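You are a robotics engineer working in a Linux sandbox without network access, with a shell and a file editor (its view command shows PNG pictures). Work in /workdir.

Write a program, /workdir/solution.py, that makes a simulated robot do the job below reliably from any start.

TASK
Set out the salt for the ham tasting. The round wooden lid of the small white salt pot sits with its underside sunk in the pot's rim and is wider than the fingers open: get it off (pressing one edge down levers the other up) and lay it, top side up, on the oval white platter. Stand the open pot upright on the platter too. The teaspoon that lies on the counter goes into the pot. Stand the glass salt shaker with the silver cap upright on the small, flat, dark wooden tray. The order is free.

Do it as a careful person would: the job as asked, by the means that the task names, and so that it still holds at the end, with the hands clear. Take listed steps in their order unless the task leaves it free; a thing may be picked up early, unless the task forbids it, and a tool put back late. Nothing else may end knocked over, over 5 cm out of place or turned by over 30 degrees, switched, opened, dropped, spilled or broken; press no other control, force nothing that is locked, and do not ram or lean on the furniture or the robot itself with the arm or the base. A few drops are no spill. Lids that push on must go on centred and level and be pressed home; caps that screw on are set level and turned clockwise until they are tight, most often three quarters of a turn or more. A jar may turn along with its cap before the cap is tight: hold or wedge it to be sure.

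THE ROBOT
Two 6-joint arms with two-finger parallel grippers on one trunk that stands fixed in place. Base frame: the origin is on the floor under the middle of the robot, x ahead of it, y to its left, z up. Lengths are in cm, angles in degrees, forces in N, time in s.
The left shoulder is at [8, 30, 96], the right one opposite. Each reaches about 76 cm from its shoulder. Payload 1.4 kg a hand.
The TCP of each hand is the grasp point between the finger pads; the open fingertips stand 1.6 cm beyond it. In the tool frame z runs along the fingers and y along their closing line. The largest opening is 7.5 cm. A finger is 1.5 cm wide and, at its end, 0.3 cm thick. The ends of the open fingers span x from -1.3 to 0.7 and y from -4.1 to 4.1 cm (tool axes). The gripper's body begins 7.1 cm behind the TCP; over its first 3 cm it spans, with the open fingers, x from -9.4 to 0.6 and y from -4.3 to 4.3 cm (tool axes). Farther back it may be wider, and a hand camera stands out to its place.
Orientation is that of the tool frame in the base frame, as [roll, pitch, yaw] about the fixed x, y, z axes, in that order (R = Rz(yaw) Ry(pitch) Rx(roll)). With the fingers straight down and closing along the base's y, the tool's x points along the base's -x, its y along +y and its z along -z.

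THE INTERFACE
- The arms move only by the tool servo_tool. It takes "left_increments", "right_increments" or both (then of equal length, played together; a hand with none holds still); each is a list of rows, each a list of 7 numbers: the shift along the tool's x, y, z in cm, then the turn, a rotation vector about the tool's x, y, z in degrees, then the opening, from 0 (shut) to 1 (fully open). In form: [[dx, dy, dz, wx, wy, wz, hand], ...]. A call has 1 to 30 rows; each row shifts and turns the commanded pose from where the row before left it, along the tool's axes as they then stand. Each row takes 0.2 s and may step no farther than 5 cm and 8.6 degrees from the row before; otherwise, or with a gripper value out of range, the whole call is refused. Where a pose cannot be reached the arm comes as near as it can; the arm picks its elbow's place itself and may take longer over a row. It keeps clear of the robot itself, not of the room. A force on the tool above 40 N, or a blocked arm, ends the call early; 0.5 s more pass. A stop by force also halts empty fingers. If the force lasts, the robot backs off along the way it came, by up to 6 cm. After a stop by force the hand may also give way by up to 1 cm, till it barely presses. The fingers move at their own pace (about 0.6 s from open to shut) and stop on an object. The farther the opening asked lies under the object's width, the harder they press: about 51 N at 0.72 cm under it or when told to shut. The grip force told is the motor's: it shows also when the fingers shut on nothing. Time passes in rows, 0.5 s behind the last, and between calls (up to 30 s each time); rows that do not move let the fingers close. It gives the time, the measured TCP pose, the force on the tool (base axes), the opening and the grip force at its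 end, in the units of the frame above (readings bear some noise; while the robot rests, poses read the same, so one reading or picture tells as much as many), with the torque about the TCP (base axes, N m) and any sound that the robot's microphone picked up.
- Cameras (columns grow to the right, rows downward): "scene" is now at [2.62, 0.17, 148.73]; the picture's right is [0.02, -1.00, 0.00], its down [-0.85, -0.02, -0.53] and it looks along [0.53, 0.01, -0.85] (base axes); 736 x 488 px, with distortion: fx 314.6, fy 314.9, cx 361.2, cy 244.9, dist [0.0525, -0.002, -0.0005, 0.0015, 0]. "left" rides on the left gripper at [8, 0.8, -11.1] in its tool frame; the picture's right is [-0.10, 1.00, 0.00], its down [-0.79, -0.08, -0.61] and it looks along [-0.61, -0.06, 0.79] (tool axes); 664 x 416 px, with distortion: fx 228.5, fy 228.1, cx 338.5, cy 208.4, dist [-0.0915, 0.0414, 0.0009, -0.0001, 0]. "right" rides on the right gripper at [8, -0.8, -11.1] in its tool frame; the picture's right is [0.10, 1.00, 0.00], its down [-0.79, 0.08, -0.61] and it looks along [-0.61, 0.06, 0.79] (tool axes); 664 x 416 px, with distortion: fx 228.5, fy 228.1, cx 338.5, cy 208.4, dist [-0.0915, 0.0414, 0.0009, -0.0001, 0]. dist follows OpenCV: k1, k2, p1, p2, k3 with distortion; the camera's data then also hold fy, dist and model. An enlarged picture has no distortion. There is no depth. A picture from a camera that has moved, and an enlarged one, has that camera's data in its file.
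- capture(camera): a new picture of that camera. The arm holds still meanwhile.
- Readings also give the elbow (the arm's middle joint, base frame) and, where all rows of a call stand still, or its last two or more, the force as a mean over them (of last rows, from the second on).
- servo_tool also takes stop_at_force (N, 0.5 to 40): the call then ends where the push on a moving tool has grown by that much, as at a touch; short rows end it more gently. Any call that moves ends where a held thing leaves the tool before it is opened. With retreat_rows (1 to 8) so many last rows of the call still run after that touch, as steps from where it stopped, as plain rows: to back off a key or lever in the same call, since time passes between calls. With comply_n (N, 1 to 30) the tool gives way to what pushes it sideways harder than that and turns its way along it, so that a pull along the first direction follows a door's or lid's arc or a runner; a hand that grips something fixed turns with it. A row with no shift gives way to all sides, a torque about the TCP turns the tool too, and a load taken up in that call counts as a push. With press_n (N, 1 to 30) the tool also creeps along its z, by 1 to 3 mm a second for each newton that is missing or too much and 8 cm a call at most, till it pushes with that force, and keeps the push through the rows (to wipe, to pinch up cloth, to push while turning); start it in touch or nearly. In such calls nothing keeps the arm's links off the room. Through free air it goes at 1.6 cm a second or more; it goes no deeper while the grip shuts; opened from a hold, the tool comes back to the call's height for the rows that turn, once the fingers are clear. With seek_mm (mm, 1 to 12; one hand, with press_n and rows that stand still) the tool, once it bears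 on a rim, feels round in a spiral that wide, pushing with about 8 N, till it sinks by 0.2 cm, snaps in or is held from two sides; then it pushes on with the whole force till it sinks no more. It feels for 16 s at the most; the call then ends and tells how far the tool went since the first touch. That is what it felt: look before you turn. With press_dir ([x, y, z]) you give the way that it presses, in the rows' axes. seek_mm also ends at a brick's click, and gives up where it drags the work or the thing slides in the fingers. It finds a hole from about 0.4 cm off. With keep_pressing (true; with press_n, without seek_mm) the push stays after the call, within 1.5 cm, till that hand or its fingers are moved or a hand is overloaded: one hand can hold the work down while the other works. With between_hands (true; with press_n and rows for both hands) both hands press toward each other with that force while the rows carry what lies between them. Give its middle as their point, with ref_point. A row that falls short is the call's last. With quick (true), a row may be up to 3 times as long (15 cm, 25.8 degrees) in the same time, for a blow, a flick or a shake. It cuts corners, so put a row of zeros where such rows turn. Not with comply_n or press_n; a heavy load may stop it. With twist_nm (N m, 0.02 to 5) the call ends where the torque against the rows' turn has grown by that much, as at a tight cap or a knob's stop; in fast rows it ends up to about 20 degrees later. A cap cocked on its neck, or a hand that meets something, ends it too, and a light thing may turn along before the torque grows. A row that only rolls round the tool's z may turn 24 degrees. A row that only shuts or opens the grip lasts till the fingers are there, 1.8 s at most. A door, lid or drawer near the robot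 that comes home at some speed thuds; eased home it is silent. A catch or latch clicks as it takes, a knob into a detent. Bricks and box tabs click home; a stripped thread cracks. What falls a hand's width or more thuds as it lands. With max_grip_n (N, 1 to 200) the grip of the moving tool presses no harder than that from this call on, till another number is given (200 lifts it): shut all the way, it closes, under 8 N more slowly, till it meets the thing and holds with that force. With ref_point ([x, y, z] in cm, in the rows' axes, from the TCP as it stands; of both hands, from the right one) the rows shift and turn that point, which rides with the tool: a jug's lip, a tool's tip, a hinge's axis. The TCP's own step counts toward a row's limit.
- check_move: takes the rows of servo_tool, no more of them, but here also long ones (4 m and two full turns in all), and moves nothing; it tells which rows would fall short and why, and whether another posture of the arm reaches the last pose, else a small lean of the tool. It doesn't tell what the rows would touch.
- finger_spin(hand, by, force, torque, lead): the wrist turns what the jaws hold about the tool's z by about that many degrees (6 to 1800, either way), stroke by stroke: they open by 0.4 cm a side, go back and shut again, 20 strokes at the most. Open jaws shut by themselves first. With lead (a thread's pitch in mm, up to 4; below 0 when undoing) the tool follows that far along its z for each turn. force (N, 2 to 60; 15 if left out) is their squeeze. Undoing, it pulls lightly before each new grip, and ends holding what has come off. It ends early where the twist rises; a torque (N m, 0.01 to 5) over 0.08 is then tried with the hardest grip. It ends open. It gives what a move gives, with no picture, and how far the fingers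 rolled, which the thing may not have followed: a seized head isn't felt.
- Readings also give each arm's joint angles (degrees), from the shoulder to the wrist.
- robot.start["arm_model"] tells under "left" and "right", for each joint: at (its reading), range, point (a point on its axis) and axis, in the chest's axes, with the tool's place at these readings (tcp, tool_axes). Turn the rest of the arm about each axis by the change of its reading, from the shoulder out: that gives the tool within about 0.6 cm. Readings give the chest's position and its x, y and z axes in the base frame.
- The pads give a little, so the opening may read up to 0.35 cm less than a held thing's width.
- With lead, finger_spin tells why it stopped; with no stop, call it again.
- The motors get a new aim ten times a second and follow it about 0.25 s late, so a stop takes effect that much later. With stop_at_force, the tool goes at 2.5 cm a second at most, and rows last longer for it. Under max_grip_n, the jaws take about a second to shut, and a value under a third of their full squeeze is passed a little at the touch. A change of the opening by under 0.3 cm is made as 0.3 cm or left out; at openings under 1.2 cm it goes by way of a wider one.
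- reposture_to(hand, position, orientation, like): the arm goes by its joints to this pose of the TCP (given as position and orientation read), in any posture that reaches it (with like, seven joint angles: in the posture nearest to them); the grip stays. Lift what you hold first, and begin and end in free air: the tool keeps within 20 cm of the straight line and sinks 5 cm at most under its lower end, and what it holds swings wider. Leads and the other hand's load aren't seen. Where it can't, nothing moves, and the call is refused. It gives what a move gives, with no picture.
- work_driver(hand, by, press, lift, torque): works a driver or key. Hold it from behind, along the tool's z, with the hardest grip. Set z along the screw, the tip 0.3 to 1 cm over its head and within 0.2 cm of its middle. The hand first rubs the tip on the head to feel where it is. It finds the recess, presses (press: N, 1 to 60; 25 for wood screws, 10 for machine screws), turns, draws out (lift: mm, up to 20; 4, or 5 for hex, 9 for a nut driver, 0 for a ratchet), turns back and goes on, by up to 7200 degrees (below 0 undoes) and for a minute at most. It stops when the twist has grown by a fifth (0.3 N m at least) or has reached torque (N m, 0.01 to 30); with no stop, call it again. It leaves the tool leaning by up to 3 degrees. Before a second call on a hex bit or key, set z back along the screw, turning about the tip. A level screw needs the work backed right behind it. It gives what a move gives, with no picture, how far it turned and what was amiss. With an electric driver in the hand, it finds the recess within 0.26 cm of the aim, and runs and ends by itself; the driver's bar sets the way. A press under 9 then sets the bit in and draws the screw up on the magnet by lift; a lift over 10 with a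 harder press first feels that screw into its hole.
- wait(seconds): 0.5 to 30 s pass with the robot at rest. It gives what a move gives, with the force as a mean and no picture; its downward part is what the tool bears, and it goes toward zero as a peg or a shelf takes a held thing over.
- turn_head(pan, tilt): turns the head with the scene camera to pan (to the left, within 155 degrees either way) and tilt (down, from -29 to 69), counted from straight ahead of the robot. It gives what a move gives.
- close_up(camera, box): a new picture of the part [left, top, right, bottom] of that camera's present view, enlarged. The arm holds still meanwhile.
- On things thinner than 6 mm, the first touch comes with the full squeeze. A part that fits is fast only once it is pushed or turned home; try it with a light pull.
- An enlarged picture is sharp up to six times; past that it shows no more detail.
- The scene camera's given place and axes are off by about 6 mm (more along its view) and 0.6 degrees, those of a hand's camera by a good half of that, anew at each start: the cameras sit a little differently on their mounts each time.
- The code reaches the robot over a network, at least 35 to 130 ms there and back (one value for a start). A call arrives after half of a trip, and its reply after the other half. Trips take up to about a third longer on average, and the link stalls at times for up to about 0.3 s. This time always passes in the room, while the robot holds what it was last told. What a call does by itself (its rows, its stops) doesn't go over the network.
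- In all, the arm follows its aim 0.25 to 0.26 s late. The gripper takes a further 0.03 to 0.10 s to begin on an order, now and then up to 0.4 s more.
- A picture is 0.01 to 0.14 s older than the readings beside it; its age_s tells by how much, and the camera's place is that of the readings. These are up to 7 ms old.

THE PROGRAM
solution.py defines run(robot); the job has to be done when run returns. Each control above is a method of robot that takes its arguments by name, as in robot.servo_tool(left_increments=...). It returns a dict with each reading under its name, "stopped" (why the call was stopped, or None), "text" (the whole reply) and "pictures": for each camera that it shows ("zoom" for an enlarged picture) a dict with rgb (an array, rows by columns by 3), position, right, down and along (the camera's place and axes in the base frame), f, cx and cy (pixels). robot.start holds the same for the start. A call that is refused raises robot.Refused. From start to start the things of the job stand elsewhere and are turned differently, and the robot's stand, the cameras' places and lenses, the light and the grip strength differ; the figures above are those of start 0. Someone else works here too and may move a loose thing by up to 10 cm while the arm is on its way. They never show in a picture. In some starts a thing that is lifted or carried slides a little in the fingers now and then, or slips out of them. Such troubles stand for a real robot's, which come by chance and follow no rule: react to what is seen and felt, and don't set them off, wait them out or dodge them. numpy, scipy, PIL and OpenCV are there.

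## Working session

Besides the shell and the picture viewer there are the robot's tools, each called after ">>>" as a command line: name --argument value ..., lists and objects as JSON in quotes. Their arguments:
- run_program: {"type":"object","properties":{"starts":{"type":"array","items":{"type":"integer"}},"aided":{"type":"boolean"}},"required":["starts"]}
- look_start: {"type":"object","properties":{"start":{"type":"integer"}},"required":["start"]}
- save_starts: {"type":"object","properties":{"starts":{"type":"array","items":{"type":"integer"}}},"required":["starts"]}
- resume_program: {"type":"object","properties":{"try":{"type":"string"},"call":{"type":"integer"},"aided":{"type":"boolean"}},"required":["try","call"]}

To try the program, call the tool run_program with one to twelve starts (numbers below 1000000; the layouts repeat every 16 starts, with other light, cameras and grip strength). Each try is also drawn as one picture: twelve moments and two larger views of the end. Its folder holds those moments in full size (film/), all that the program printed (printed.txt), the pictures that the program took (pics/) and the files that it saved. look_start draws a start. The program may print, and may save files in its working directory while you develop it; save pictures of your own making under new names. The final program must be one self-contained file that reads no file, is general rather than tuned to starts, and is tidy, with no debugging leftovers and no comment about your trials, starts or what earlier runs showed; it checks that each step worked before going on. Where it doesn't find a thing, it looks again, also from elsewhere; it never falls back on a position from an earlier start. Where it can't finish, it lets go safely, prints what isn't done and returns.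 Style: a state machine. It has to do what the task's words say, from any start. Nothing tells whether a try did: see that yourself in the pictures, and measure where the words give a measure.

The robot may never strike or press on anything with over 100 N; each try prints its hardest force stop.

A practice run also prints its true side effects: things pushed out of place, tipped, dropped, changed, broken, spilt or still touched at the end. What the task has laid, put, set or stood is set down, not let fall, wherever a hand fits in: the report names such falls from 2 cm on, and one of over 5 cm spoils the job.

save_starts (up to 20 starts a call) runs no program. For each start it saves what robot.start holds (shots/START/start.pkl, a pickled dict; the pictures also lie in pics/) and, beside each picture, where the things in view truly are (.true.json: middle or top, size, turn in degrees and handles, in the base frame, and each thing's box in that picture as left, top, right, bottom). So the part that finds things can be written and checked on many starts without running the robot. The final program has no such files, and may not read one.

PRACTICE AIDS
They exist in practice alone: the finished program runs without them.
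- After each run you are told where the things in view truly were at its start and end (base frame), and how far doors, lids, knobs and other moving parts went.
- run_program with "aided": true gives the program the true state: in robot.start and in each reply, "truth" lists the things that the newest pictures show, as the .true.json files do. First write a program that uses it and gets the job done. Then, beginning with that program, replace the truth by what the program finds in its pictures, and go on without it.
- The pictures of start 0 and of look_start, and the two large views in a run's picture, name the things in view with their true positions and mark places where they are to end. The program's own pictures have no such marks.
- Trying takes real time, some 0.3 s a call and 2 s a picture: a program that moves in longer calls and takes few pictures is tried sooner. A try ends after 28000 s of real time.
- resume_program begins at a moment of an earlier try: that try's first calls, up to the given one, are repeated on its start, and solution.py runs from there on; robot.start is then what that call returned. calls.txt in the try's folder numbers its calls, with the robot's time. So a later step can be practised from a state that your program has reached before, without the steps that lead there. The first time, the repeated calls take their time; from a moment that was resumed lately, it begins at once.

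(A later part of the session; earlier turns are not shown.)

```bash
cd /workdir/dev; ls; wc -l src/*.py; cat lib.py; cat ed.py; cat brief.sh last.sh
```

```text
__pycache__
base.py
brief.sh
bundle.py
ed.py
f1.py
f2.py
f3.py
f4.py
f5.py
h1.py
h2.py
h3.py
kin0.py
last.sh
lib.py
mont.py
p1.py
p2.py
p3.py
p4.py
probe1.py
pv.py
sh.py
src
t.py
v1.py
v2.py
v3.py
v4.py
v5.py
v6.py
v7.py
x.py
   93 src/a_geometry.py
   63 src/b2_shapes.py
  120 src/b_arm.py
  178 src/c_view.py
  156 src/d_hand.py
  205 src/e_plan.py
  111 src/f_head.py
  282 src/g_job.py
 1208 total
import glob,json,pickle,sys
for f in sorted(glob.glob('/workdir/dev/src/*.py')): exec(compile(open(f).read(),f,'exec'))
np.set_printoptions(precision=2,suppress=True,linewidth=200)
def load(f):
    d=json.load(open(f.replace('.png','.json'))); d={k:(np.array(v) if isinstance(v,list) else v) for k,v in d.items()}
    d['rgb']=cv2.imread(f)[:,:,::-1].copy(); return d
def truth(s): return {t['name']:t for t in json.load(open(f'/workdir/shots/{s%16}/pics/000_scene.true.json'))['things']}
def sheet(ims,cols,w,out='/tmp/a.png'):
    ims=[cv2.resize(i,(w,int(i.shape[0]*w/i.shape[1])),interpolation=cv2.INTER_AREA if i.shape[1]>w else cv2.INTER_CUBIC) for i in ims]
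    ims=[i if i.ndim==3 else np.dstack([i]*3) for i in ims]
    h=max(i.shape[0] for i in ims); ims=[np.pad(i,((0,h-i.shape[0]),(0,0),(0,0))) for i in ims]
    while len(ims)%cols: ims.append(ims[0]*0)
    cv2.imwrite(out,np.vstack([np.hstack(ims[i:i+cols]) for i in range(0,len(ims),cols)])[:,:,::-1])
def data(r): return pickle.load(open(f'/workdir/runs/{r}/data.pkl','rb'))
def tpose(t):
    c=np.array(t['centre']); return Pose([c[0],c[1],c[2]-t['size'][2]/2],spin(2,t.get('yaw',0)))
def draw(v,items,zoom=3,pad=15,size=None):
    """items: (shape,pose,colour)"""
    uvs=[v.project(p@v.outline(s,p,200)[0]) for s,p,c in items]
    a=np.vstack(uvs+[v.project(items[0][1].p)[None]]); lo=np.maximum(a.min(0)-pad,0).astype(int); hi=np.minimum(a.max(0)+pad,v.rgb.shape[1::-1]).astype(int)
    im=v.rgb[lo[1]:hi[1],lo[0]:hi[0]]
    if im.size==0: return np.zeros((size or 50,size or 50,3),np.uint8)
    if size: zoom=size/max(im.shape[:2])
    im=cv2.resize(np.clip(255*(im/255)**.7,0,255).astype(np.uint8),None,fx=zoom,fy=zoom,interpolation=cv2.INTER_CUBIC)
    for uv,(s,p,c) in zip(uvs,items):
        for q in (uv-lo+.5)*zoom-.5: cv2.circle(im,(int(q[0]*4),int(q[1]*4)),4,c,-1,cv2.LINE_AA,2)
    if size: im=np.pad(im,((0,max(0,size-im.shape[0])),(0,max(0,size-im.shape[1])),(0,0)))[:size,:size]
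    return im
SH={'salt bowl':'CLOSED_POT','teaspoon':'SPOON','salt shaker':'SHAKER','mill tray':'TRAY','serving platter':'PLATTER'}
def grid(r,step,rz=None):
    a=np.arange(-r,r+1e-6,step); z=np.arange(-rz,rz+1e-6,step) if rz else [0]
    return np.array(list(itertools.product(a,a,z)))
class Spy:
    """Wraps the robot; keeps the newest truth and all pictures."""
    def __init__(s,r): s.r=r; s.start=r.start; s.Refused=r.Refused; s.T={}; s.note(r.start); s.last=r.start; s.pics=[]; s.n=0
    def note(s,rep):
        for t in rep.get('truth') or []: s.T[t['name']]=t
    def __getattr__(s,n):
        f=getattr(s.r,n)
        def g(**k):
            rep=f(**k); s.note(rep); s.n+=1
            if rep.get('sound'): print('  sound c%d'%s.n,rep['sound'])
            if 'time_s' in rep: s.last=rep
            if n in('capture','close_up'): s.pics+=list(rep['pictures'].values())
            return rep
        return g
    def tell(s,*names): return ' | '.join('%s %s t%.0f'%(n[-4:],np.array(s.T[n]['centre']),s.T[n].get('tilt',0)) for n in names)
def aided_posts(C): return [(*C['salt bowl'][:2],6.3,97.3),(*C['salt shaker'][:2],2.3,104)]+[(C['serving platter'][0],C['serving platter'][1]+d,12,92.8) for d in(-6,6)]
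def begin(robot):
    robot=Spy(robot); C={n:np.array(t['centre']) for n,t in robot.T.items()}
    arms={h:Arm(robot,h) for h in SIDE}
    for a in arms.values():
        a.follow([Pose([min(a.aim.p[0],28)-2,a.aim.p[1],108],tool(bearing(a.aim.p-shoulder(a.hand))*.5,60))],3,6); a.park([])
    robot.turn_head(pan=bearing((C['serving platter']+C['teaspoon'])/2+[-3,-6,0]),tilt=48)
    return robot,arms,C,aided_posts(C)
NAMES={'pot':'salt bowl','lid':'salt bowl lid','spoon':'teaspoon','shaker':'salt shaker','tray':'mill tray','platter':'serving platter'}
def things_of(T):
    out={n:tpose(T[m]) for n,m in NAMES.items() if m in T}
    for n in('pot','lid','shaker'):
        if n in out: out[n].R=np.eye(3)
    return out
TR={'ims':[],'recs':[]}
def trace(tag,name,view,shape,seen,share,known,job):
    r=job.robot; a=job.arm; t=r.last['time_s']; has=bool(r.T)
    if tag=='survey':
        print('survey t%.0f c%d'%(t,r.n),head_line(job.things,r.T,HT)); v=HV[-1]
        if has: print('     ',r.tell(*[m for m in NAMES.values() if m in r.T]))
        TR['ims'].append(head_image(v,HT)[:,66:-66]); HT.clear(); TR['recs'].append(dict(tag='survey',pic=len(r.pics)-1,T=dict(r.T))); return
    if view is None:
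        if a: print('  %s t%.0f c%d tcp %s lag %s gap %.2f'%(tag,t,r.n,a.pose.p,a.aim.p-a.pose.p,a.gap),r.tell(NAMES[name]) if has else '')
        return
    if tag=='held':
        b=a.pose@seen@job.held; mid=b@[0,0,{'shaker':6.1,'lid':.8,'spoon':.7,'pot':3}[name]]
        print('  held %s t%.0f c%d q%.2f d %s rot %s gap %.2f -> %s t%.0f'%(name,t,r.n,share,seen.p,rotation_vector(seen.R).round(),a.gap,mid.round(1),b.tilt()),r.tell(NAMES[name]) if has else '')
    else: print('  %s %s t%.0f c%d q%.2f d %s rot %s gap %.2f'%(tag,name,t,r.n,share,seen.p-known.p,rotation_vector(seen.R@known.R.T).round(),a.gap),r.tell(NAMES[name]) if NAMES[name] in r.T else '')
    im=np.clip(255*(view.rgb/255)**.7,0,255).astype(np.uint8)
    for q in view.project(seen@view.outline(shape,seen,120)[0]): cv2.circle(im,(int(q[0]),int(q[1])),1,(0,255,0),-1)
    cv2.putText(im,'%s %s %.2f'%(tag[0],name,share),(85,400),0,1,(255,255,0),2); TR['ims'].append(im[:,80:-80])
    TR['recs'].append(dict(tag=tag,name=name,pic=len(r.pics)-1,camera=(view.camera.p,view.camera.R),usable=np.packbits(view.usable>0),known=(known.p,known.R),seen=(seen.p,seen.R),share=share,tcp=(a.pose.p,a.pose.R),gap=a.gap,T=dict(r.T),held=(job.held.p,job.held.R) if job.holding else None,shape=shape))
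def true_things(T):
    th=things_of(T)
    if 'spoon' in th:
        t=T['teaspoon']; R=spin(2,t['yaw'])@spin(1,t.get('tilt',0)); th['spoon']=Pose(np.array(t['centre'])-.7*R[:,2],R)
    return th
def debug_run(robot):
    robot=Spy(robot)
    try: Job(robot).run()
    finally:
        if TR['ims']: sheet(TR['ims'],7,270,'seq.png')
        for p in robot.pics: p['rgb']=cv2.imencode('.png',p['rgb'])[1]
        pickle.dump(dict(recs=TR['recs'],pics=robot.pics),open('trace.pkl','wb')); print('\n'*3000)
def trace_of(r):
    D=pickle.load(open(glob.glob(f'/workdir/runs/{r}*/trace.pkl')[0] if '_' not in r else f'/workdir/runs/{r}/trace.pkl','rb'))
    for p in D['pics']: p['rgb']=cv2.imdecode(p['rgb'],1)
    return D

HT=[];HV=[None]
def trace_head(name,view,shape,pose,share,least): HT.append((name,shape,pose,share,least)); HV[0]=view
def head_image(v,ht):
    im=np.clip(255*(v.rgb/255)**.7,0,255).astype(np.uint8)
    for name,shape,pose,share,least in ht:
        if pose is None or share<least: continue
        for q in v.project(pose@v.outline(shape,pose,90,True)[0]): cv2.circle(im,(int(q[0]),int(q[1])),1,(255,0,255) if name=='dipped' else (0,255,0),-1)
    return im
def head_line(th,T,ht):
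    tt=true_things(T); o=' '.join('%s %.2f%s'%(n[:4],s,'' if s>=l else '-') for n,_,_,s,l in ht)+' | err'
    for n in THINGS:
        if n not in th: o+=' NO-'+n
        elif n in tt: o+=' %.1f'%np.linalg.norm((th[n].p-tt[n].p)[:2])+('/%.0f'%wrap(bearing(th[n].R[:,0])-bearing(tt[n].R[:,0])) if n=='spoon' else '')
    return o
def sub(f,*pairs):
    f='/workdir/dev/'+f
    s=open(f).read()
    for a,b in zip(pairs[::2],pairs[1::2]):
        assert s.count(a)==1,(f,a,s.count(a)); s=s.replace(a,b)
    open(f,'w').write(s)
def cut(f,a,b,new):
    f='/workdir/dev/'+f
    s=open(f).read(); i=s.index(a); j=s.index(b,i) if b else len(s); open(f,'w').write(s[:i]+new+s[j:])
#!/bin/bash
# setbacks, weak fits and the verdict of the newest (or given) runs
n=${1:-$(ls /workdir/runs | tail -1 | cut -c1-3)}
for d in /workdir/runs/${n}*; do echo "== $(basename $d)"; grep -v '^$' $d/printed.txt | grep -E '^[a-zA-Z_]+( done)?:|setback|sound|sight.* q0\.[0-4]|Not done|NO-|Trace|Error' | cut -c1-${2:-150}; done; true
#!/bin/bash
# prints the newest runs' output
n=$(ls /workdir/runs | tail -1 | cut -c1-3)
for d in /workdir/runs/${n}_*; do echo "== $d"; grep -v '^$' $d/printed.txt | cut -c1-${1:-220}; [ -f $d/seq.png ] && cp $d/seq.png /tmp/a.png; done; true
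```

```bash
cd /workdir/dev; cat src/a_geometry.py src/b2_shapes.py src/b_arm.py
```

```text
import itertools
import math

import cv2
import numpy as np
from scipy.spatial.transform import Rotation

UP = np.array([0.0, 0.0, 1.0])
COUNTER = 90.0


# ---------------------------------------------------------------- geometry

def unit(v):
    return v / np.linalg.norm(v)


def level(degrees):
    """The level unit vector with this bearing."""
    a = math.radians(degrees)
    return np.array([math.cos(a), math.sin(a), 0.0])


def bearing(v):
    return math.degrees(math.atan2(v[1], v[0]))


def wrap(degrees):
    return (degrees + 180) % 360 - 180


def spin(axis, degrees):
    """The rotation about the x (0), y (1) or z (2) axis."""
    c, s = math.cos(math.radians(degrees)), math.sin(math.radians(degrees))
    i, j = (axis + 1) % 3, (axis + 2) % 3
    R = np.eye(3)
    R[i, i], R[i, j], R[j, i], R[j, j] = c, -s, s, c
    return R


def rotation(vector):
    return cv2.Rodrigues(np.radians(np.asarray(vector, float)))[0]


def rotation_vector(R):
    return Rotation.from_matrix(R).as_rotvec(degrees=True)


class Pose:
    def __init__(self, p, R=None):
        self.p = np.array(p, float)
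        self.R = np.eye(3) if R is None else R

    def __matmul__(self, other):
        if isinstance(other, Pose):
            return Pose(self.p + self.R @ other.p, self.R @ other.R)
        return self.p + np.asarray(other, float) @ self.R.T

    def inverse(self):
        return Pose(-self.R.T @ self.p, self.R.T)

    def moved(self, shift):
        return Pose(self.p + shift, self.R)

    def backed(self, distance):
        return self.moved(-distance * self.R[:, 2])

    def toward(self, other, share):
        turn = rotation(share * rotation_vector(self.R.T @ other.R))
        return Pose(self.p + share * (other.p - self.p), self.R @ turn)

    def apart(self, other):
        """Distance and angle to the other pose."""
        cosine = (np.trace(self.R.T @ other.R) - 1) / 2
        return np.linalg.norm(other.p - self.p), math.degrees(math.acos(np.clip(cosine, -1, 1)))

    def tilt(self):
        return math.degrees(math.acos(np.clip(self.R[2, 2], -1, 1)))


ORIGIN = Pose([0, 0, 0])


def between(poses, step, turn):
    """The poses along straight lines through the given ones, without the first."""
    out = []
    for a, b in zip(poses, poses[1:]):
        distance, angle = a.apart(b)
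        n = max(1, math.ceil(distance / step), math.ceil(angle / turn))
        out += [a.toward(b, (i + 1) / n) for i in range(n)]
    return out


# ---------------------------------------------------------------- the things

# A tint weighs the steps of lightness, warmth, redness and lightness either way, from inside an outline to outside.
PALE = np.array([1.0, -20.0, 0.0, 0.0])
WHITE = np.array([0.0, -20.0, 0.0, 6.0])
METAL = np.array([0.0, -22.0, 0.0, 2.0])
STEEL = np.array([0.0, -15.0, 0.0, 4.0])
ORANGE = np.array([0.0, 30.0, 0.0, 1.0])
REDDISH = np.array([0.0, 0.0, 60.0, 5.0])
BLACK = np.array([-4.0, 0.0, 0.0, 0.0])


def oval(length, width, z, x=0.0, power=2.0, count=48):
    a = np.linspace(0, 2 * np.pi, count, endpoint=False)
    c, s = np.cos(a), np.sin(a)
    reach = (np.abs(c) ** power + np.abs(s) ** power) ** (-1 / power)
    return np.c_[x + length / 2 * reach * c, width / 2 * reach * s, np.full(count, z)]


def turned(*profile):
    return np.vstack([oval(2 * radius, 2 * radius, z) for radius, z in profile])


def strip(*sections):
    return np.array([[x, side * width / 2, z] for x, width, z in sections for side in (1, -1)])


THINGS = ("platter", "tray", "shaker", "lid", "spoon", "pot")
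# A shape is a list of convex parts (points, tint), the upper ones first. Its origin is the middle of its foot.
POT_RADIUS, POT_HEIGHT, LID_RADIUS, LID_SEAT = 5.9, 6.0, 6.2, 5.6
LID = [(turned((6.11, 0.38), (6.2, 0.52), (6.2, 1.28), (6.0, 1.6)), ORANGE), (turned((5.3, 0), (5.3, 0.4)), ORANGE)]
POT = [(turned((2.86, 0), (3.84, 0.5), (4.59, 1.2), (5.07, 2.2), (5.65, 3.5), (5.99, 5), (5.91, 6)), WHITE)]
CLOSED_POT = [(LID[0][0] + LID_SEAT * UP, ORANGE)] + POT
PLATTER = [(np.vstack([oval(36, 24.8, 2.7, count=96), oval(35.8, 24.6, 2.5, count=96), oval(19, 13, 0)]), PALE)]
TRAY = [(np.vstack([oval(13.1, 8.2, 0.75, power=2.6), oval(12.85, 7.95, 0.5, power=2.6)]), REDDISH)]
SHAKER = [(turned((2.25, 11.1), (2.23, 12.4), (2.05, 13.3), (1.2, 13.8), (0.3, 14)), METAL),
          (turned((1.63, 0.32), (2.06, 0.72), (2.06, 8.2)), PALE)]
SPOON = [(oval(4.54, 2.87, 0.92, x=4.73), METAL), (strip((2.7, 0.52, 1.25), (0.5, 0.45, 1.29)), METAL),
         (strip((0.5, 0.45, 1.29), (-2.5, 0.75, 0.7)), METAL),
         (strip((-2.5, 0.75, 0.7), (-6.6, 0.99, 0.25), (-7, 0.55, 0.25)), METAL)]
STEEL_SPOON = [(points, STEEL) for points, _ in SPOON]
FINGER = [np.array([[0.59, 0, 1.55], [0.59, 0.28, 1.55], [0.8, 0.64, -1.37], [-0.42, 0, 1.55], [-2.03, 0, -0.72]]),
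          np.array([[0.8, 0.64, -1.37], [0.84, 2.12, -5.02], [1.33, 1.97, -6.34], [-5.78, 0, -6], [-2.03, 0, -0.72],
                    [0.8, 0, -1.37]])]
PALM = [(np.array(list(itertools.product((-9.4, 1.4), (-7.5, 7.5), (-6.1, -9.0)))), BLACK)]


def fingers(gap):
    return [((part + [0, gap / 2, 0]) * [1, side, 1], BLACK) for side in (1, -1) for part in FINGER]


def open_pot(eye, radius=3.7, height=1.2, mouth=5.5):
    """The pot with as much of its dark salt as shows over the rim from the eye's place in the pot's frame."""
    def within(points, z, limit):
        crossing = eye + (points - eye) * (z - eye[2]) / (points[:, 2:] - eye[2])
        return points[np.linalg.norm(crossing[:, :2], axis=1) < limit]

    if eye[2] < POT_HEIGHT + 3:
        return POT
    salt = np.vstack([within(turned((radius, height)), POT_HEIGHT, mouth), within(turned((mouth, POT_HEIGHT)), height, radius)])
    return [(salt, BLACK)] + POT if len(salt) > 15 else POT


# ---------------------------------------------------------------- the arms

SIDE = {"left": 1, "right": -1}
FULL_GAP = 7.5
TIP = 1.5
UPPER_ARM, FOREARM, FOREARM_KINK, WRIST_LINK = 26.4, 25.22, 13.76, 7.4
WRIST_IN_TOOL = np.array([-4.4, 0.0, -16.63])
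TOOL_AHEAD = np.array([[0.0, 0.0, 1.0], [0.0, 1.0, 0.0], [-1.0, 0.0, 0.0]])
# Joints: swing, shoulder, elbow, wrist pitch, wrist yaw, wrist roll.
JOINT_LOW = np.array([-100.0, -80.0, 14.0, -88.0, -88.0, -118.0])
JOINT_HIGH = np.array([100.0, 118.0, 175.0, 88.0, 88.0, 118.0])
# Balls (x, y, z, radius) in the tool frame that cover a finger and the rest of the hand.
FINGER_BALLS = np.array([[-0.3, 0.1, 0.7, 0.8], [-0.7, 0.2, -1.5, 1.2], [-1.2, 0.3, -4.0, 1.6],
                         [-4.5, 0.3, -5.3, 1.6], [0.0, 1.0, -5.8, 1.4], [-7.8, 0.8, -6.5, 1.3]])
HAND_BALLS = np.array([[x, y, -8.7, 2.1] for x in (-1.2, -4.4, -7.6) for y in (-2.5, 2.5)]
                      + [[-4.4, 0, -12.5, 3.4], [-4.4, 0, -16.6, 4.0],
                         [2.0, 0, -11.8, 1.0], [5.0, 0, -11.8, 1.0], [8.3, 0, -11.8, 2.0]])


def tool(heading, pitch, roll=0.0):
    """Tool axes for fingers that point along the heading and down by the pitch.

    With no roll they close sideways and the camera is under them.
    """
    return spin(2, heading) @ spin(1, pitch) @ spin(0, roll) @ TOOL_AHEAD


def shoulder(hand):
    return np.array([6.0, 30.0 * SIDE[hand], 96.0])


def joints_at(hand, pose):
    """The joint angles for a tool pose, and the reach in cm that is left over."""
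    wrist = pose @ WRIST_IN_TOOL - shoulder(hand)
    swing = bearing(wrist)
    R = spin(2, -swing) @ pose.R
    pitch = math.atan2(-R[2, 2], R[0, 2])
    yaw = math.degrees(math.asin(np.clip(R[1, 2], -1, 1)))
    roll = math.degrees(math.atan2(R[1, 0], R[1, 1]))
    out = math.hypot(wrist[0], wrist[1]) - 2 - WRIST_LINK * math.cos(pitch)
    up = wrist[2] + WRIST_LINK * math.sin(pitch)
    span = math.hypot(out, up)
    bend = math.acos(np.clip((span ** 2 - UPPER_ARM ** 2 - FOREARM ** 2) / (2 * UPPER_ARM * FOREARM), -1, 1))
    lean = math.atan2(out, up) - math.atan2(FOREARM * math.sin(bend), UPPER_ARM + FOREARM * math.cos(bend))
    lean, elbow = math.degrees(lean), math.degrees(bend) + FOREARM_KINK
    q = np.array([swing, lean, elbow, math.degrees(pitch) - lean - elbow + 90, yaw, roll])
    return q, UPPER_ARM + FOREARM - span


def arm_points(hand, q):
    """Elbow, end of the forearm and middle of the wrist."""
    angles = np.radians([q[1], q[1] + q[2] - FOREARM_KINK, q[1] + q[2] + q[3]])
    lengths = np.array([UPPER_ARM, FOREARM, WRIST_LINK])
    out, up = 2 + np.cumsum(lengths * np.sin(angles)), np.cumsum(lengths * np.cos(angles))
    return shoulder(hand) + np.outer(out, level(q[0])) + np.outer(up, UP)


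def pose_at(hand, q):
    R = spin(2, q[0]) @ spin(1, q[1] + q[2] + q[3] - 90) @ spin(2, q[4]) @ spin(0, q[5]) @ TOOL_AHEAD
    return Pose(arm_points(hand, q)[2] - R @ WRIST_IN_TOOL, R)


def joint_room(hand, pose):
    """Degrees left to the nearest joint stop; negative where the pose is out of reach."""
    q, spare = joints_at(hand, pose)
    return min(np.min(q - JOINT_LOW), np.min(JOINT_HIGH - q), 4 * spare)


def outward(hand, point):
    return bearing(point - shoulder(hand))


def within_reach(hand, pose):
    """The pose with its tool turned no more than the arm needs to get there."""
    if joint_room(hand, pose) > 1:
        return pose
    roll = np.clip(joints_at(hand, pose)[0][5], -100, 100)
    easy = Pose(pose.p, tool(outward(hand, pose.p), 20, roll))
    turned_poses = (pose.toward(easy, share) for share in np.arange(0.02, 1, 0.02))
    return next((other for other in turned_poses if joint_room(hand, other) > 1), pose)


def balls_at(hand, pose, gap):
    """Centres and radii of balls that cover the arm; the fingers' come first."""
    finger = FINGER_BALLS + [0, gap / 2, 0, 0]
    local = np.vstack([finger, finger * [1, -1, 1, 1], HAND_BALLS])
    elbow, forearm_end, wrist = arm_points(hand, joints_at(hand, pose)[0])
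    links = np.vstack([(wrist + forearm_end) / 2, np.linspace(forearm_end, elbow, 7),
                       np.linspace(elbow, shoulder(hand), 6)[1:-1]])
    return np.vstack([pose @ local[:, :3], links]), np.r_[local[:, 3], np.full(len(links), 4.2)]


def room_around(centres, radii, posts):
    """The least distance from balls to posts (x, y, radius, top)."""
    if not len(posts):
        return np.inf
    posts = np.asarray(posts)[:, None]
    beside = np.linalg.norm(centres[:, :2] - posts[..., :2], axis=-1) - posts[..., 2]
    above = centres[:, 2] - posts[..., 3]
    return np.min(np.hypot(np.maximum(beside, 0), np.maximum(above, 0)) - radii)


def clearance(hand, pose, gap, posts, touching=False, fingers=True):
    """The least distance from the arm to the counter and the posts. Touching fingers may come near the counter."""
    centres, radii = balls_at(hand, pose, gap)
    first = 2 * len(FINGER_BALLS)
    low = (centres[:, 2] - radii)[first if touching or not fingers else 0:]
    part = slice(0 if fingers else first, None)
    return min(np.min(low) - COUNTER, room_around(centres[part], radii[part], posts))


def joint_path(hand, postures):
    """Tool poses along straight lines in joint space, without the first."""
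    out = []
    for a, b in zip(postures, postures[1:]):
        n = math.ceil(np.max(np.abs(b - a) * [1.6, 1.6, 1.2, 1, 1, 0.8]) / 5)
        out += [pose_at(hand, a + (b - a) * (i + 1) / n) for i in range(n)]
    return out
```

```bash
cd /workdir/dev; cat src/c_view.py src/d_hand.py
```

```text
# ---------------------------------------------------------------- pictures

def bilinear(image, uv):
    flat = np.asarray(uv, np.float32).reshape(-1, 2)
    padded = np.resize(flat, (-(-len(flat) // 1000), 1000, 2))
    values = cv2.remap(image, padded, None, cv2.INTER_LINEAR, borderMode=cv2.BORDER_REPLICATE)
    return values.reshape(-1, *image.shape[2:])[:len(flat)].reshape(uv.shape[:-1] + image.shape[2:])


def lattice(reaches, step):
    counts = (int(reach / step + 1e-6) for reach in reaches)
    return step * np.array(list(itertools.product(*(range(-n, n + 1) for n in counts))), float)


class View:
    """An undistorted picture as maps of lightness, warmth and redness, with its camera.

    Of an outline's 160 points, so many are needed in view for a fit to count in full.
    """

    def __init__(self, picture, needed=15):
        self.needed = needed
        self.camera = Pose(picture["position"], np.column_stack([picture[k] for k in ("right", "down", "along")]))
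        self.focal = np.array([picture["f"], picture.get("fy", picture["f"])], float)
        self.centre = np.array([picture["cx"], picture["cy"]], float)
        rgb = np.asarray(picture["rgb"], np.float32)
        self.usable = np.ones(rgb.shape[:2], np.float32)
        if picture.get("dist") is not None:
            K = np.array([[self.focal[0], 0, self.centre[0]], [0, self.focal[1], self.centre[1]], [0, 0, 1]])
            maps = cv2.initUndistortRectifyMap(K, np.array(picture["dist"], float), None, K, rgb.shape[1::-1], cv2.CV_32FC1)
            rgb = cv2.remap(rgb, *maps, cv2.INTER_LINEAR, borderMode=cv2.BORDER_REPLICATE)
            self.usable = cv2.remap(self.usable, *maps, cv2.INTER_NEAREST)
        self.usable[[0, 1, -2, -1]] = self.usable[:, [0, 1, -2, -1]] = 0
        self.rgb = rgb
        red, green, blue = cv2.split(cv2.GaussianBlur(rgb, (0, 0), 0.7))
        total = red + green + blue + 20
        self.maps = np.dstack([np.log(total), (red - blue) / total, (red - 2 * green + blue) / total])

    def project(self, points):
        local = self.camera.inverse() @ points
        return self.centre + self.focal * local[..., :2] / np.maximum(local[..., 2:], 1.0)

    def scale(self, point):
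        """Pixels to the centimetre at the point."""
        return self.focal[0] / np.maximum((point - self.camera.p) @ self.camera.R[:, 2], 1.0)

    def sees(self, uv):
        return bilinear(self.usable, uv) > 0.99

    def hide(self, shape, pose, margin=3):
        """Leaves out the part of the picture that the shape covers."""
        for points, _ in shape:
            hull = cv2.convexHull(np.clip(self.project(pose @ points), -5000, 5000).astype(np.int32))
            cv2.fillConvexPoly(self.usable, hull, 0)
            cv2.polylines(self.usable, [hull], True, 0, 2 * margin + 1)

    def outline(self, shape, pose, count=160, whole=False):
        """Points of the shape on its visible outline, their outward normals in the picture and their tints."""
        hulls = []
        for points, tint in shape:
            uv = self.project(pose @ points)
            order = cv2.convexHull(uv.astype(np.float32), returnPoints=False)[:, 0]
            hulls.append((points[order], uv[order], tint))
        spacing = min(900.0, sum(cv2.arcLength(uv.astype(np.float32), True) for _, uv, _ in hulls)) / count
        found = []
        for k, (points, uv, tint) in enumerate(hulls):
            sides = np.roll(uv, -1, 0) - uv
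            lengths = np.linalg.norm(sides, axis=1) + 1e-9
            starts = np.r_[0, np.cumsum(lengths)]
            along = np.arange(spacing / 2, starts[-1], spacing)
            i = np.searchsorted(starts, along) - 1
            share = ((along - starts[i]) / lengths[i])[:, None]
            normals = sides[i, ::-1] * [1, -1] / lengths[i, None]
            beyond = uv[i] + share * sides[i] + 0.7 * normals
            keep = self.sees(beyond) | whole
            for j, (_, cover, other_tint) in enumerate(hulls):
                if j < k or j > k and other_tint is tint:
                    edges, offsets = np.roll(cover, -1, 0) - cover, beyond[:, None] - cover
                    keep &= np.any(edges[:, 0] * offsets[..., 1] < edges[:, 1] * offsets[..., 0], axis=1)
            spots = points[i] + share * (np.roll(points, -1, 0) - points)[i]
            found.append(np.c_[spots, normals, np.tile(tint, (len(i), 1))][keep])
        return np.split(np.vstack(found), [3, 5], axis=1)

    def contrast(self, uv, normals, tints, width, maps=None):
        """How well the picture steps from the tint to something else at these points, from 0 to 1."""
        maps = self.maps if maps is None else maps
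        step = bilinear(maps, uv - width * normals) - bilinear(maps, uv + width * normals)
        strength = np.sum(step * tints[..., :3], -1) + tints[..., 3] * np.abs(step[..., 0])
        return np.maximum(strength, 0) / (1 + np.abs(strength)) * self.sees(uv)

    def search(self, shape, poses, shifts, slack, count, whole=False):
        """Those of the poses, shifted by those of the shifts, with which the outline lies best on edges."""
        width = max(1.0, slack * self.scale(np.mean([pose.p for pose in poses], 0)))
        maps, found = cv2.GaussianBlur(self.maps, (0, 0), width / 2), []
        for pose in poses:
            points, normals, tints = self.outline(shape, pose, 50 if whole else 70, whole)
            if len(points) < 8:
                continue
            uv = self.project((pose @ points)[None] + shifts[:, None])
            seen = self.sees(uv).sum(1)
            scores = self.contrast(uv, normals, tints, width, maps).sum(1) / np.maximum(seen, 0.7 * len(points))
            for _ in range(count):
                best = np.argmax(scores)
                found.append((scores[best], pose.moved(shifts[best]), uv[best]))
                scores[np.abs(uv - uv[best]).mean((1, 2)) < 1.5 * width] = -1
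        return [pose for _, pose, _ in sorted(found, key=lambda entry: -entry[0])[:count]]

    def edges(self, shape, pose, reach):
        """Outline points with their normals, the offset to the best edge, and its contrast.

        Offsets count in pixels, or in coarser steps where the thing is very near.
        """
        points, normals, tints = self.outline(shape, pose)
        coarse = np.clip(self.scale(pose @ points) / 15, 1, 3)[:, None]
        normals = normals * coarse
        offsets = np.linspace(-reach, reach, 21)
        uv = self.project(pose @ points)[:, None] + offsets[:, None] * normals[:, None]
        contrast = self.contrast(uv, normals[:, None], tints[:, None], max(1.2, reach / 6))
        raw = contrast / (1 - contrast)
        best = np.clip(np.argmax(contrast * (1 - 0.3 * (offsets / reach) ** 2), 1), 1, len(offsets) - 2)
        near = np.abs(offsets - offsets[best, None]) <= 2.0
        weights = near * raw ** 4 + 1e-12 * near
        return points, normals / coarse ** 2, (weights @ offsets) / weights.sum(1), contrast[np.arange(len(best)), best]

    def fit(self, shape, pose, freedom, start=None, pivot=None):
        """Moves the shape's outline onto the picture's edges, beginning at the start.

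        The freedom is how far it may be off the pose: cm along x, y and z, and degrees about them at the pivot.
        Gives the pose and the share of the outline that then lies on edges.
        """
        freedom, start, pivot = np.asarray(freedom, float), start or pose, pose.p if pivot is None else pivot

        def placed(delta):
            turn = rotation(delta[3:])
            return Pose(pivot + turn @ (pose.p - pivot) + delta[:3], turn @ pose.R)

        change = np.r_[0, 0, 0, rotation_vector(start.R @ pose.R.T)]
        change[:3] = start.p - placed(change).p
        for reach in (9, 7, 7, 5, 4, 3, 3):
            if len(self.outline(shape, placed(change))[0]) < 15:
                return pose, 0.0
            points, normals, offsets, contrast = self.edges(shape, placed(change), reach)
            uv = self.project(placed(change) @ points)
            slopes = np.column_stack([np.sum((self.project(placed(change + 0.01 * freedom * axis) @ points) - uv)
                                             * normals, 1) / 0.01 for axis in np.eye(6)])
            past, step = change / np.maximum(freedom, 1e-9), np.zeros(6)
            for _ in range(5):
                weights = 0.2 * contrast / (1 + ((offsets - slopes @ step) / (reach / 3)) ** 2) ** 2
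                step = np.linalg.solve(slopes.T @ (slopes * weights[:, None]) + np.eye(6),
                                       slopes.T @ (weights * offsets) - past)
            change = change + step * freedom
        _, _, offsets, contrast = self.edges(shape, placed(change), 4)
        return placed(change), np.sum((np.abs(offsets) < 1.6) & (contrast > 0.4)) / max(len(offsets), self.needed)

    def find(self, shape, poses, spread, freedom, count=4, step=None):
        """The best fit within the spread (along x, y and z) of any of the poses."""
        step = step or max(0.15, max(spread) / 7)
        starts = self.search(shape, poses, lattice(spread, step), 0.75 * step, count) or poses[:1]
        return max((self.fit(shape, start, freedom) for start in starts), key=lambda fit: fit[1])

    def find_known(self, shape, pose, doubt):
        """The best fit of a thing with a known pose; the doubt, up to 1, is how far off the camera's pose may be."""
        pivot = self.camera.p
        poses = [Pose(pivot, rotation(doubt * turn)) @ pose.moved(-pivot) for turn in lattice((6, 6, 0), 6)]
        starts = self.search(shape, poses, doubt * lattice((2.8, 2.8, 2.0), 0.4), 0.1 + 0.2 * doubt, 8)
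        freedom = doubt * np.array([1.5, 1.5, 1.5, 5, 5, 4])
        return max((self.fit(shape, pose, freedom, start, pivot) for start in [pose] + starts), key=lambda fit: fit[1])

    def keep_wood(self, counter_points):
        """Leaves out all that is less warm or less red than the counter at these points."""
        maps = cv2.GaussianBlur(self.maps, (0, 0), 2.5)
        uv = self.project(counter_points)
        if self.sees(uv).any():
            counter = np.percentile(bilinear(maps, uv[self.sees(uv)]), 60, axis=0)
            wood = np.all(maps[..., 1:] > counter[1:] - [0.07, 0.018], axis=-1).astype(np.uint8)
            self.usable *= cv2.erode(cv2.dilate(wood, np.ones((3, 3))), np.ones((9, 9)))


# ---------------------------------------------------------------- moving and looking with one arm

class Setback(Exception):
    """A step did not go as planned."""


class Arm:
    """One arm with its camera.

    The soft joints trail the command and their readings are off by up to a few centimetres. The hand's camera
    measures that offset against a known thing; `pose` and `aim` are the reading and the command freed of it.
    """

    def __init__(self, robot, hand):
        self.robot, self.hand = robot, hand
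        self.offset, self.skew, self.droop, self.mounts = np.zeros(3), np.eye(3), 0.0, []
        self.read(robot.start)
        self.command, self.opening = self.reading, self.gap

    def read(self, reply):
        angles = reply[self.hand + "_orientation"]
        self.reading = Pose(reply[self.hand + "_position"], Rotation.from_euler("xyz", angles, degrees=True).as_matrix())
        self.gap = reply[self.hand + "_finger_gap"]

    def as_read(self, pose):
        return Pose(pose.p + self.offset, pose.R @ self.skew)

    @property
    def pose(self):
        return Pose(self.reading.p - self.offset, self.reading.R @ self.skew.T)

    @property
    def aim(self):
        return Pose(self.command.p - self.offset, self.command.R @ self.skew.T)

    def follow(self, poses, step=1.5, turn=4.0, **options):
        """Moves the aim through the poses."""
        path = between([self.command] + [within_reach(self.hand, self.as_read(pose)) for pose in poses], step, turn)
        path = [self.command] + between([self.command] + [within_reach(self.hand, pose) for pose in path], 4.9, 8.4)
        rows = [[*map(float, a.R.T @ (b.p - a.p)), *map(float, rotation_vector(a.R.T @ b.R)),
                 float(np.clip(self.opening / FULL_GAP, 0, 1))] for a, b in zip(path, path[1:])]
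        for first in range(0, len(rows), 30):
            reply = self.robot.servo_tool(**{self.hand + "_increments": rows[first:first + 30]}, **options)
            self.read(reply)
            self.command = path[min(first + 30, len(rows))]
            trouble = reply["stopped"] or next((key for key in reply if "out of reach" in key), None)
            if trouble:
                self.command = self.reading
                raise Setback(f"the {self.hand} arm stopped: {trouble}")

    def shift(self, offset, step=1.0):
        self.follow([self.aim.moved(offset)], step)

    def settle(self, pose, within=0.2, tries=3):
        """Makes up for sag and friction until the hand is at the pose."""
        for _ in range(tries):
            miss = pose.p - self.pose.p
            aim = Pose(self.aim.p + miss, pose.R)
            if np.linalg.norm(miss) < within or np.linalg.norm(aim.p - pose.p) > 4.5:
                break
            self.follow([aim])

    def go(self, pose, step=1.0, within=0.2):
        self.follow([pose.moved(self.droop * UP)], step)
        self.settle(pose, within)

    def lift(self, height):
        """Raises the hand with its load, and learns how far that makes it droop."""
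        self.go(self.pose.moved(height * UP), 0.6, 0.5)
        self.droop = float(np.clip(self.aim.p[2] - self.pose.p[2] - 0.4, 0, 3.5))

    def lower(self, pose, beyond, give=0.6):
        """Lowers the hand onto the pose, or up to so far beyond; tells whether something has borne it."""
        self.go(pose.moved(2.6 * UP))
        self.follow([Pose(self.aim.p - 1.5 * UP, pose.R)], 0.5)
        self.shift((pose.p - self.pose.p) * [1, 1, 0] - 0.2 * UP)
        free = self.pose.p[2] - self.aim.p[2]
        while self.pose.p[2] > pose.p[2] - beyond:
            self.shift(-0.4 * UP, 0.2)
            lag = self.pose.p[2] - self.aim.p[2]
            if lag > free + give:
                return True
            free = min(free, lag)
        return False

    def grip(self, opening, force=200):
        """Opens or shuts the fingers and waits for them."""
        self.opening, self.droop = opening, 0.0
        self.follow([self.aim] * 7, max_grip_n=force)

    def travel(self, goal, posts, opening=FULL_GAP):
        """Takes the empty hand to the goal, over whatever stands in between."""
        self.offset, self.skew = np.zeros(3), np.eye(3)
        start, end = (joints_at(self.hand, pose)[0] for pose in (self.aim, within_reach(self.hand, goal)))
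        paths = []
        for lifts in sorted(itertools.product((0, 10, 22, 38), repeat=2), key=sum):
            over = [np.maximum(q - [0, lift, 0, 0, 0, 0], JOINT_LOW + 4) for q, lift in zip((start, end), lifts)]
            path = joint_path(self.hand, [start, *over, end]) or [goal]
            room = np.array([clearance(self.hand, pose, FULL_GAP, posts) for pose in [self.aim] + path])
            index = np.arange(len(room))
            wanted = np.minimum(4.5, np.minimum(room[0] + 0.4 * index, room[-1] + 0.4 * index[::-1]) - 0.3)
            paths.append((np.min(room - wanted), path))
            if paths[-1][0] >= 0:
                break
        self.opening = opening
        self.follow(max(paths, key=lambda entry: entry[0])[1], 4.5, 8.0)

    def carry(self, goal, posts, load, step):
        """Takes the load (points in the tool frame) to the goal, no higher than what stands in between asks."""
        def room(pose):
            points = pose @ load
            return min(clearance(self.hand, pose, self.gap, posts), points[:, 2].min() - COUNTER,
                       room_around(points, 0.0, posts))

        start, ways = self.pose, []
        for height in min(start.p[2], goal.p[2]) + np.arange(0, 20, 0.5):
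            ends = [within_reach(self.hand, pose.moved(max(0.0, height - pose.p[2]) * UP)) for pose in (start, goal)]
            if ways and min(joint_room(self.hand, pose) for pose in ends) < 1:
                break
            path = joint_path(self.hand, [joints_at(self.hand, pose)[0] for pose in ends])
            ways.append((min(room(pose) for pose in ends + path), ends[0].p[2] - start.p[2], path))
            if ways[-1][0] > 1.7:
                break
        spare, rise, path = max(ways, key=lambda way: way[0] - 0.01 * way[1])
        if spare < 0.3:
            raise Setback(f"the {self.hand} arm has no free way for its load")
        if rise > 0.3:
            self.lift(rise)
        self.follow([pose.moved(self.droop * UP) for pose in path + [goal]], step, 3 * step)
        self.settle(goal, 0.4)

    def park(self, posts):
        """Folds the arm away to its side, out of the head's view of the counter."""
        self.travel(pose_at(self.hand, np.array([55.0 * SIDE[self.hand], -38, 112, 60, 0, 0])), posts)

    def look(self):
        """A picture from the hand, without the hand itself; the fingers in it show how the camera is mounted."""
        view = View(self.robot.capture(camera=self.hand)["pictures"][self.hand])
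        view.camera = self.reading.inverse() @ view.camera
        view.hide(PALM, ORIGIN)
        if len(self.mounts) < 5 and self.gap > 3.5 and self.opening > 3.5:
            seen, share = view.find(fingers(self.gap), [ORIGIN], (1, 1, 1), [0.4, 0.4, 0.4, 0, 0, 0], 1)
            if share > 0.75:
                self.mounts.append(seen.p)
        if self.mounts:
            view.camera = view.camera.moved(-np.median(self.mounts, 0))
        view.hide(fingers(self.gap), ORIGIN)
        view.camera = self.pose @ view.camera
        return view

    def align(self, seen, known):
        """Learns the readings' offset from a thing with a known pose and where the hand's camera has seen it."""
        truly = known @ seen.inverse() @ self.pose
        self.offset, self.skew = self.reading.p - truly.p, truly.R.T @ self.reading.R
```

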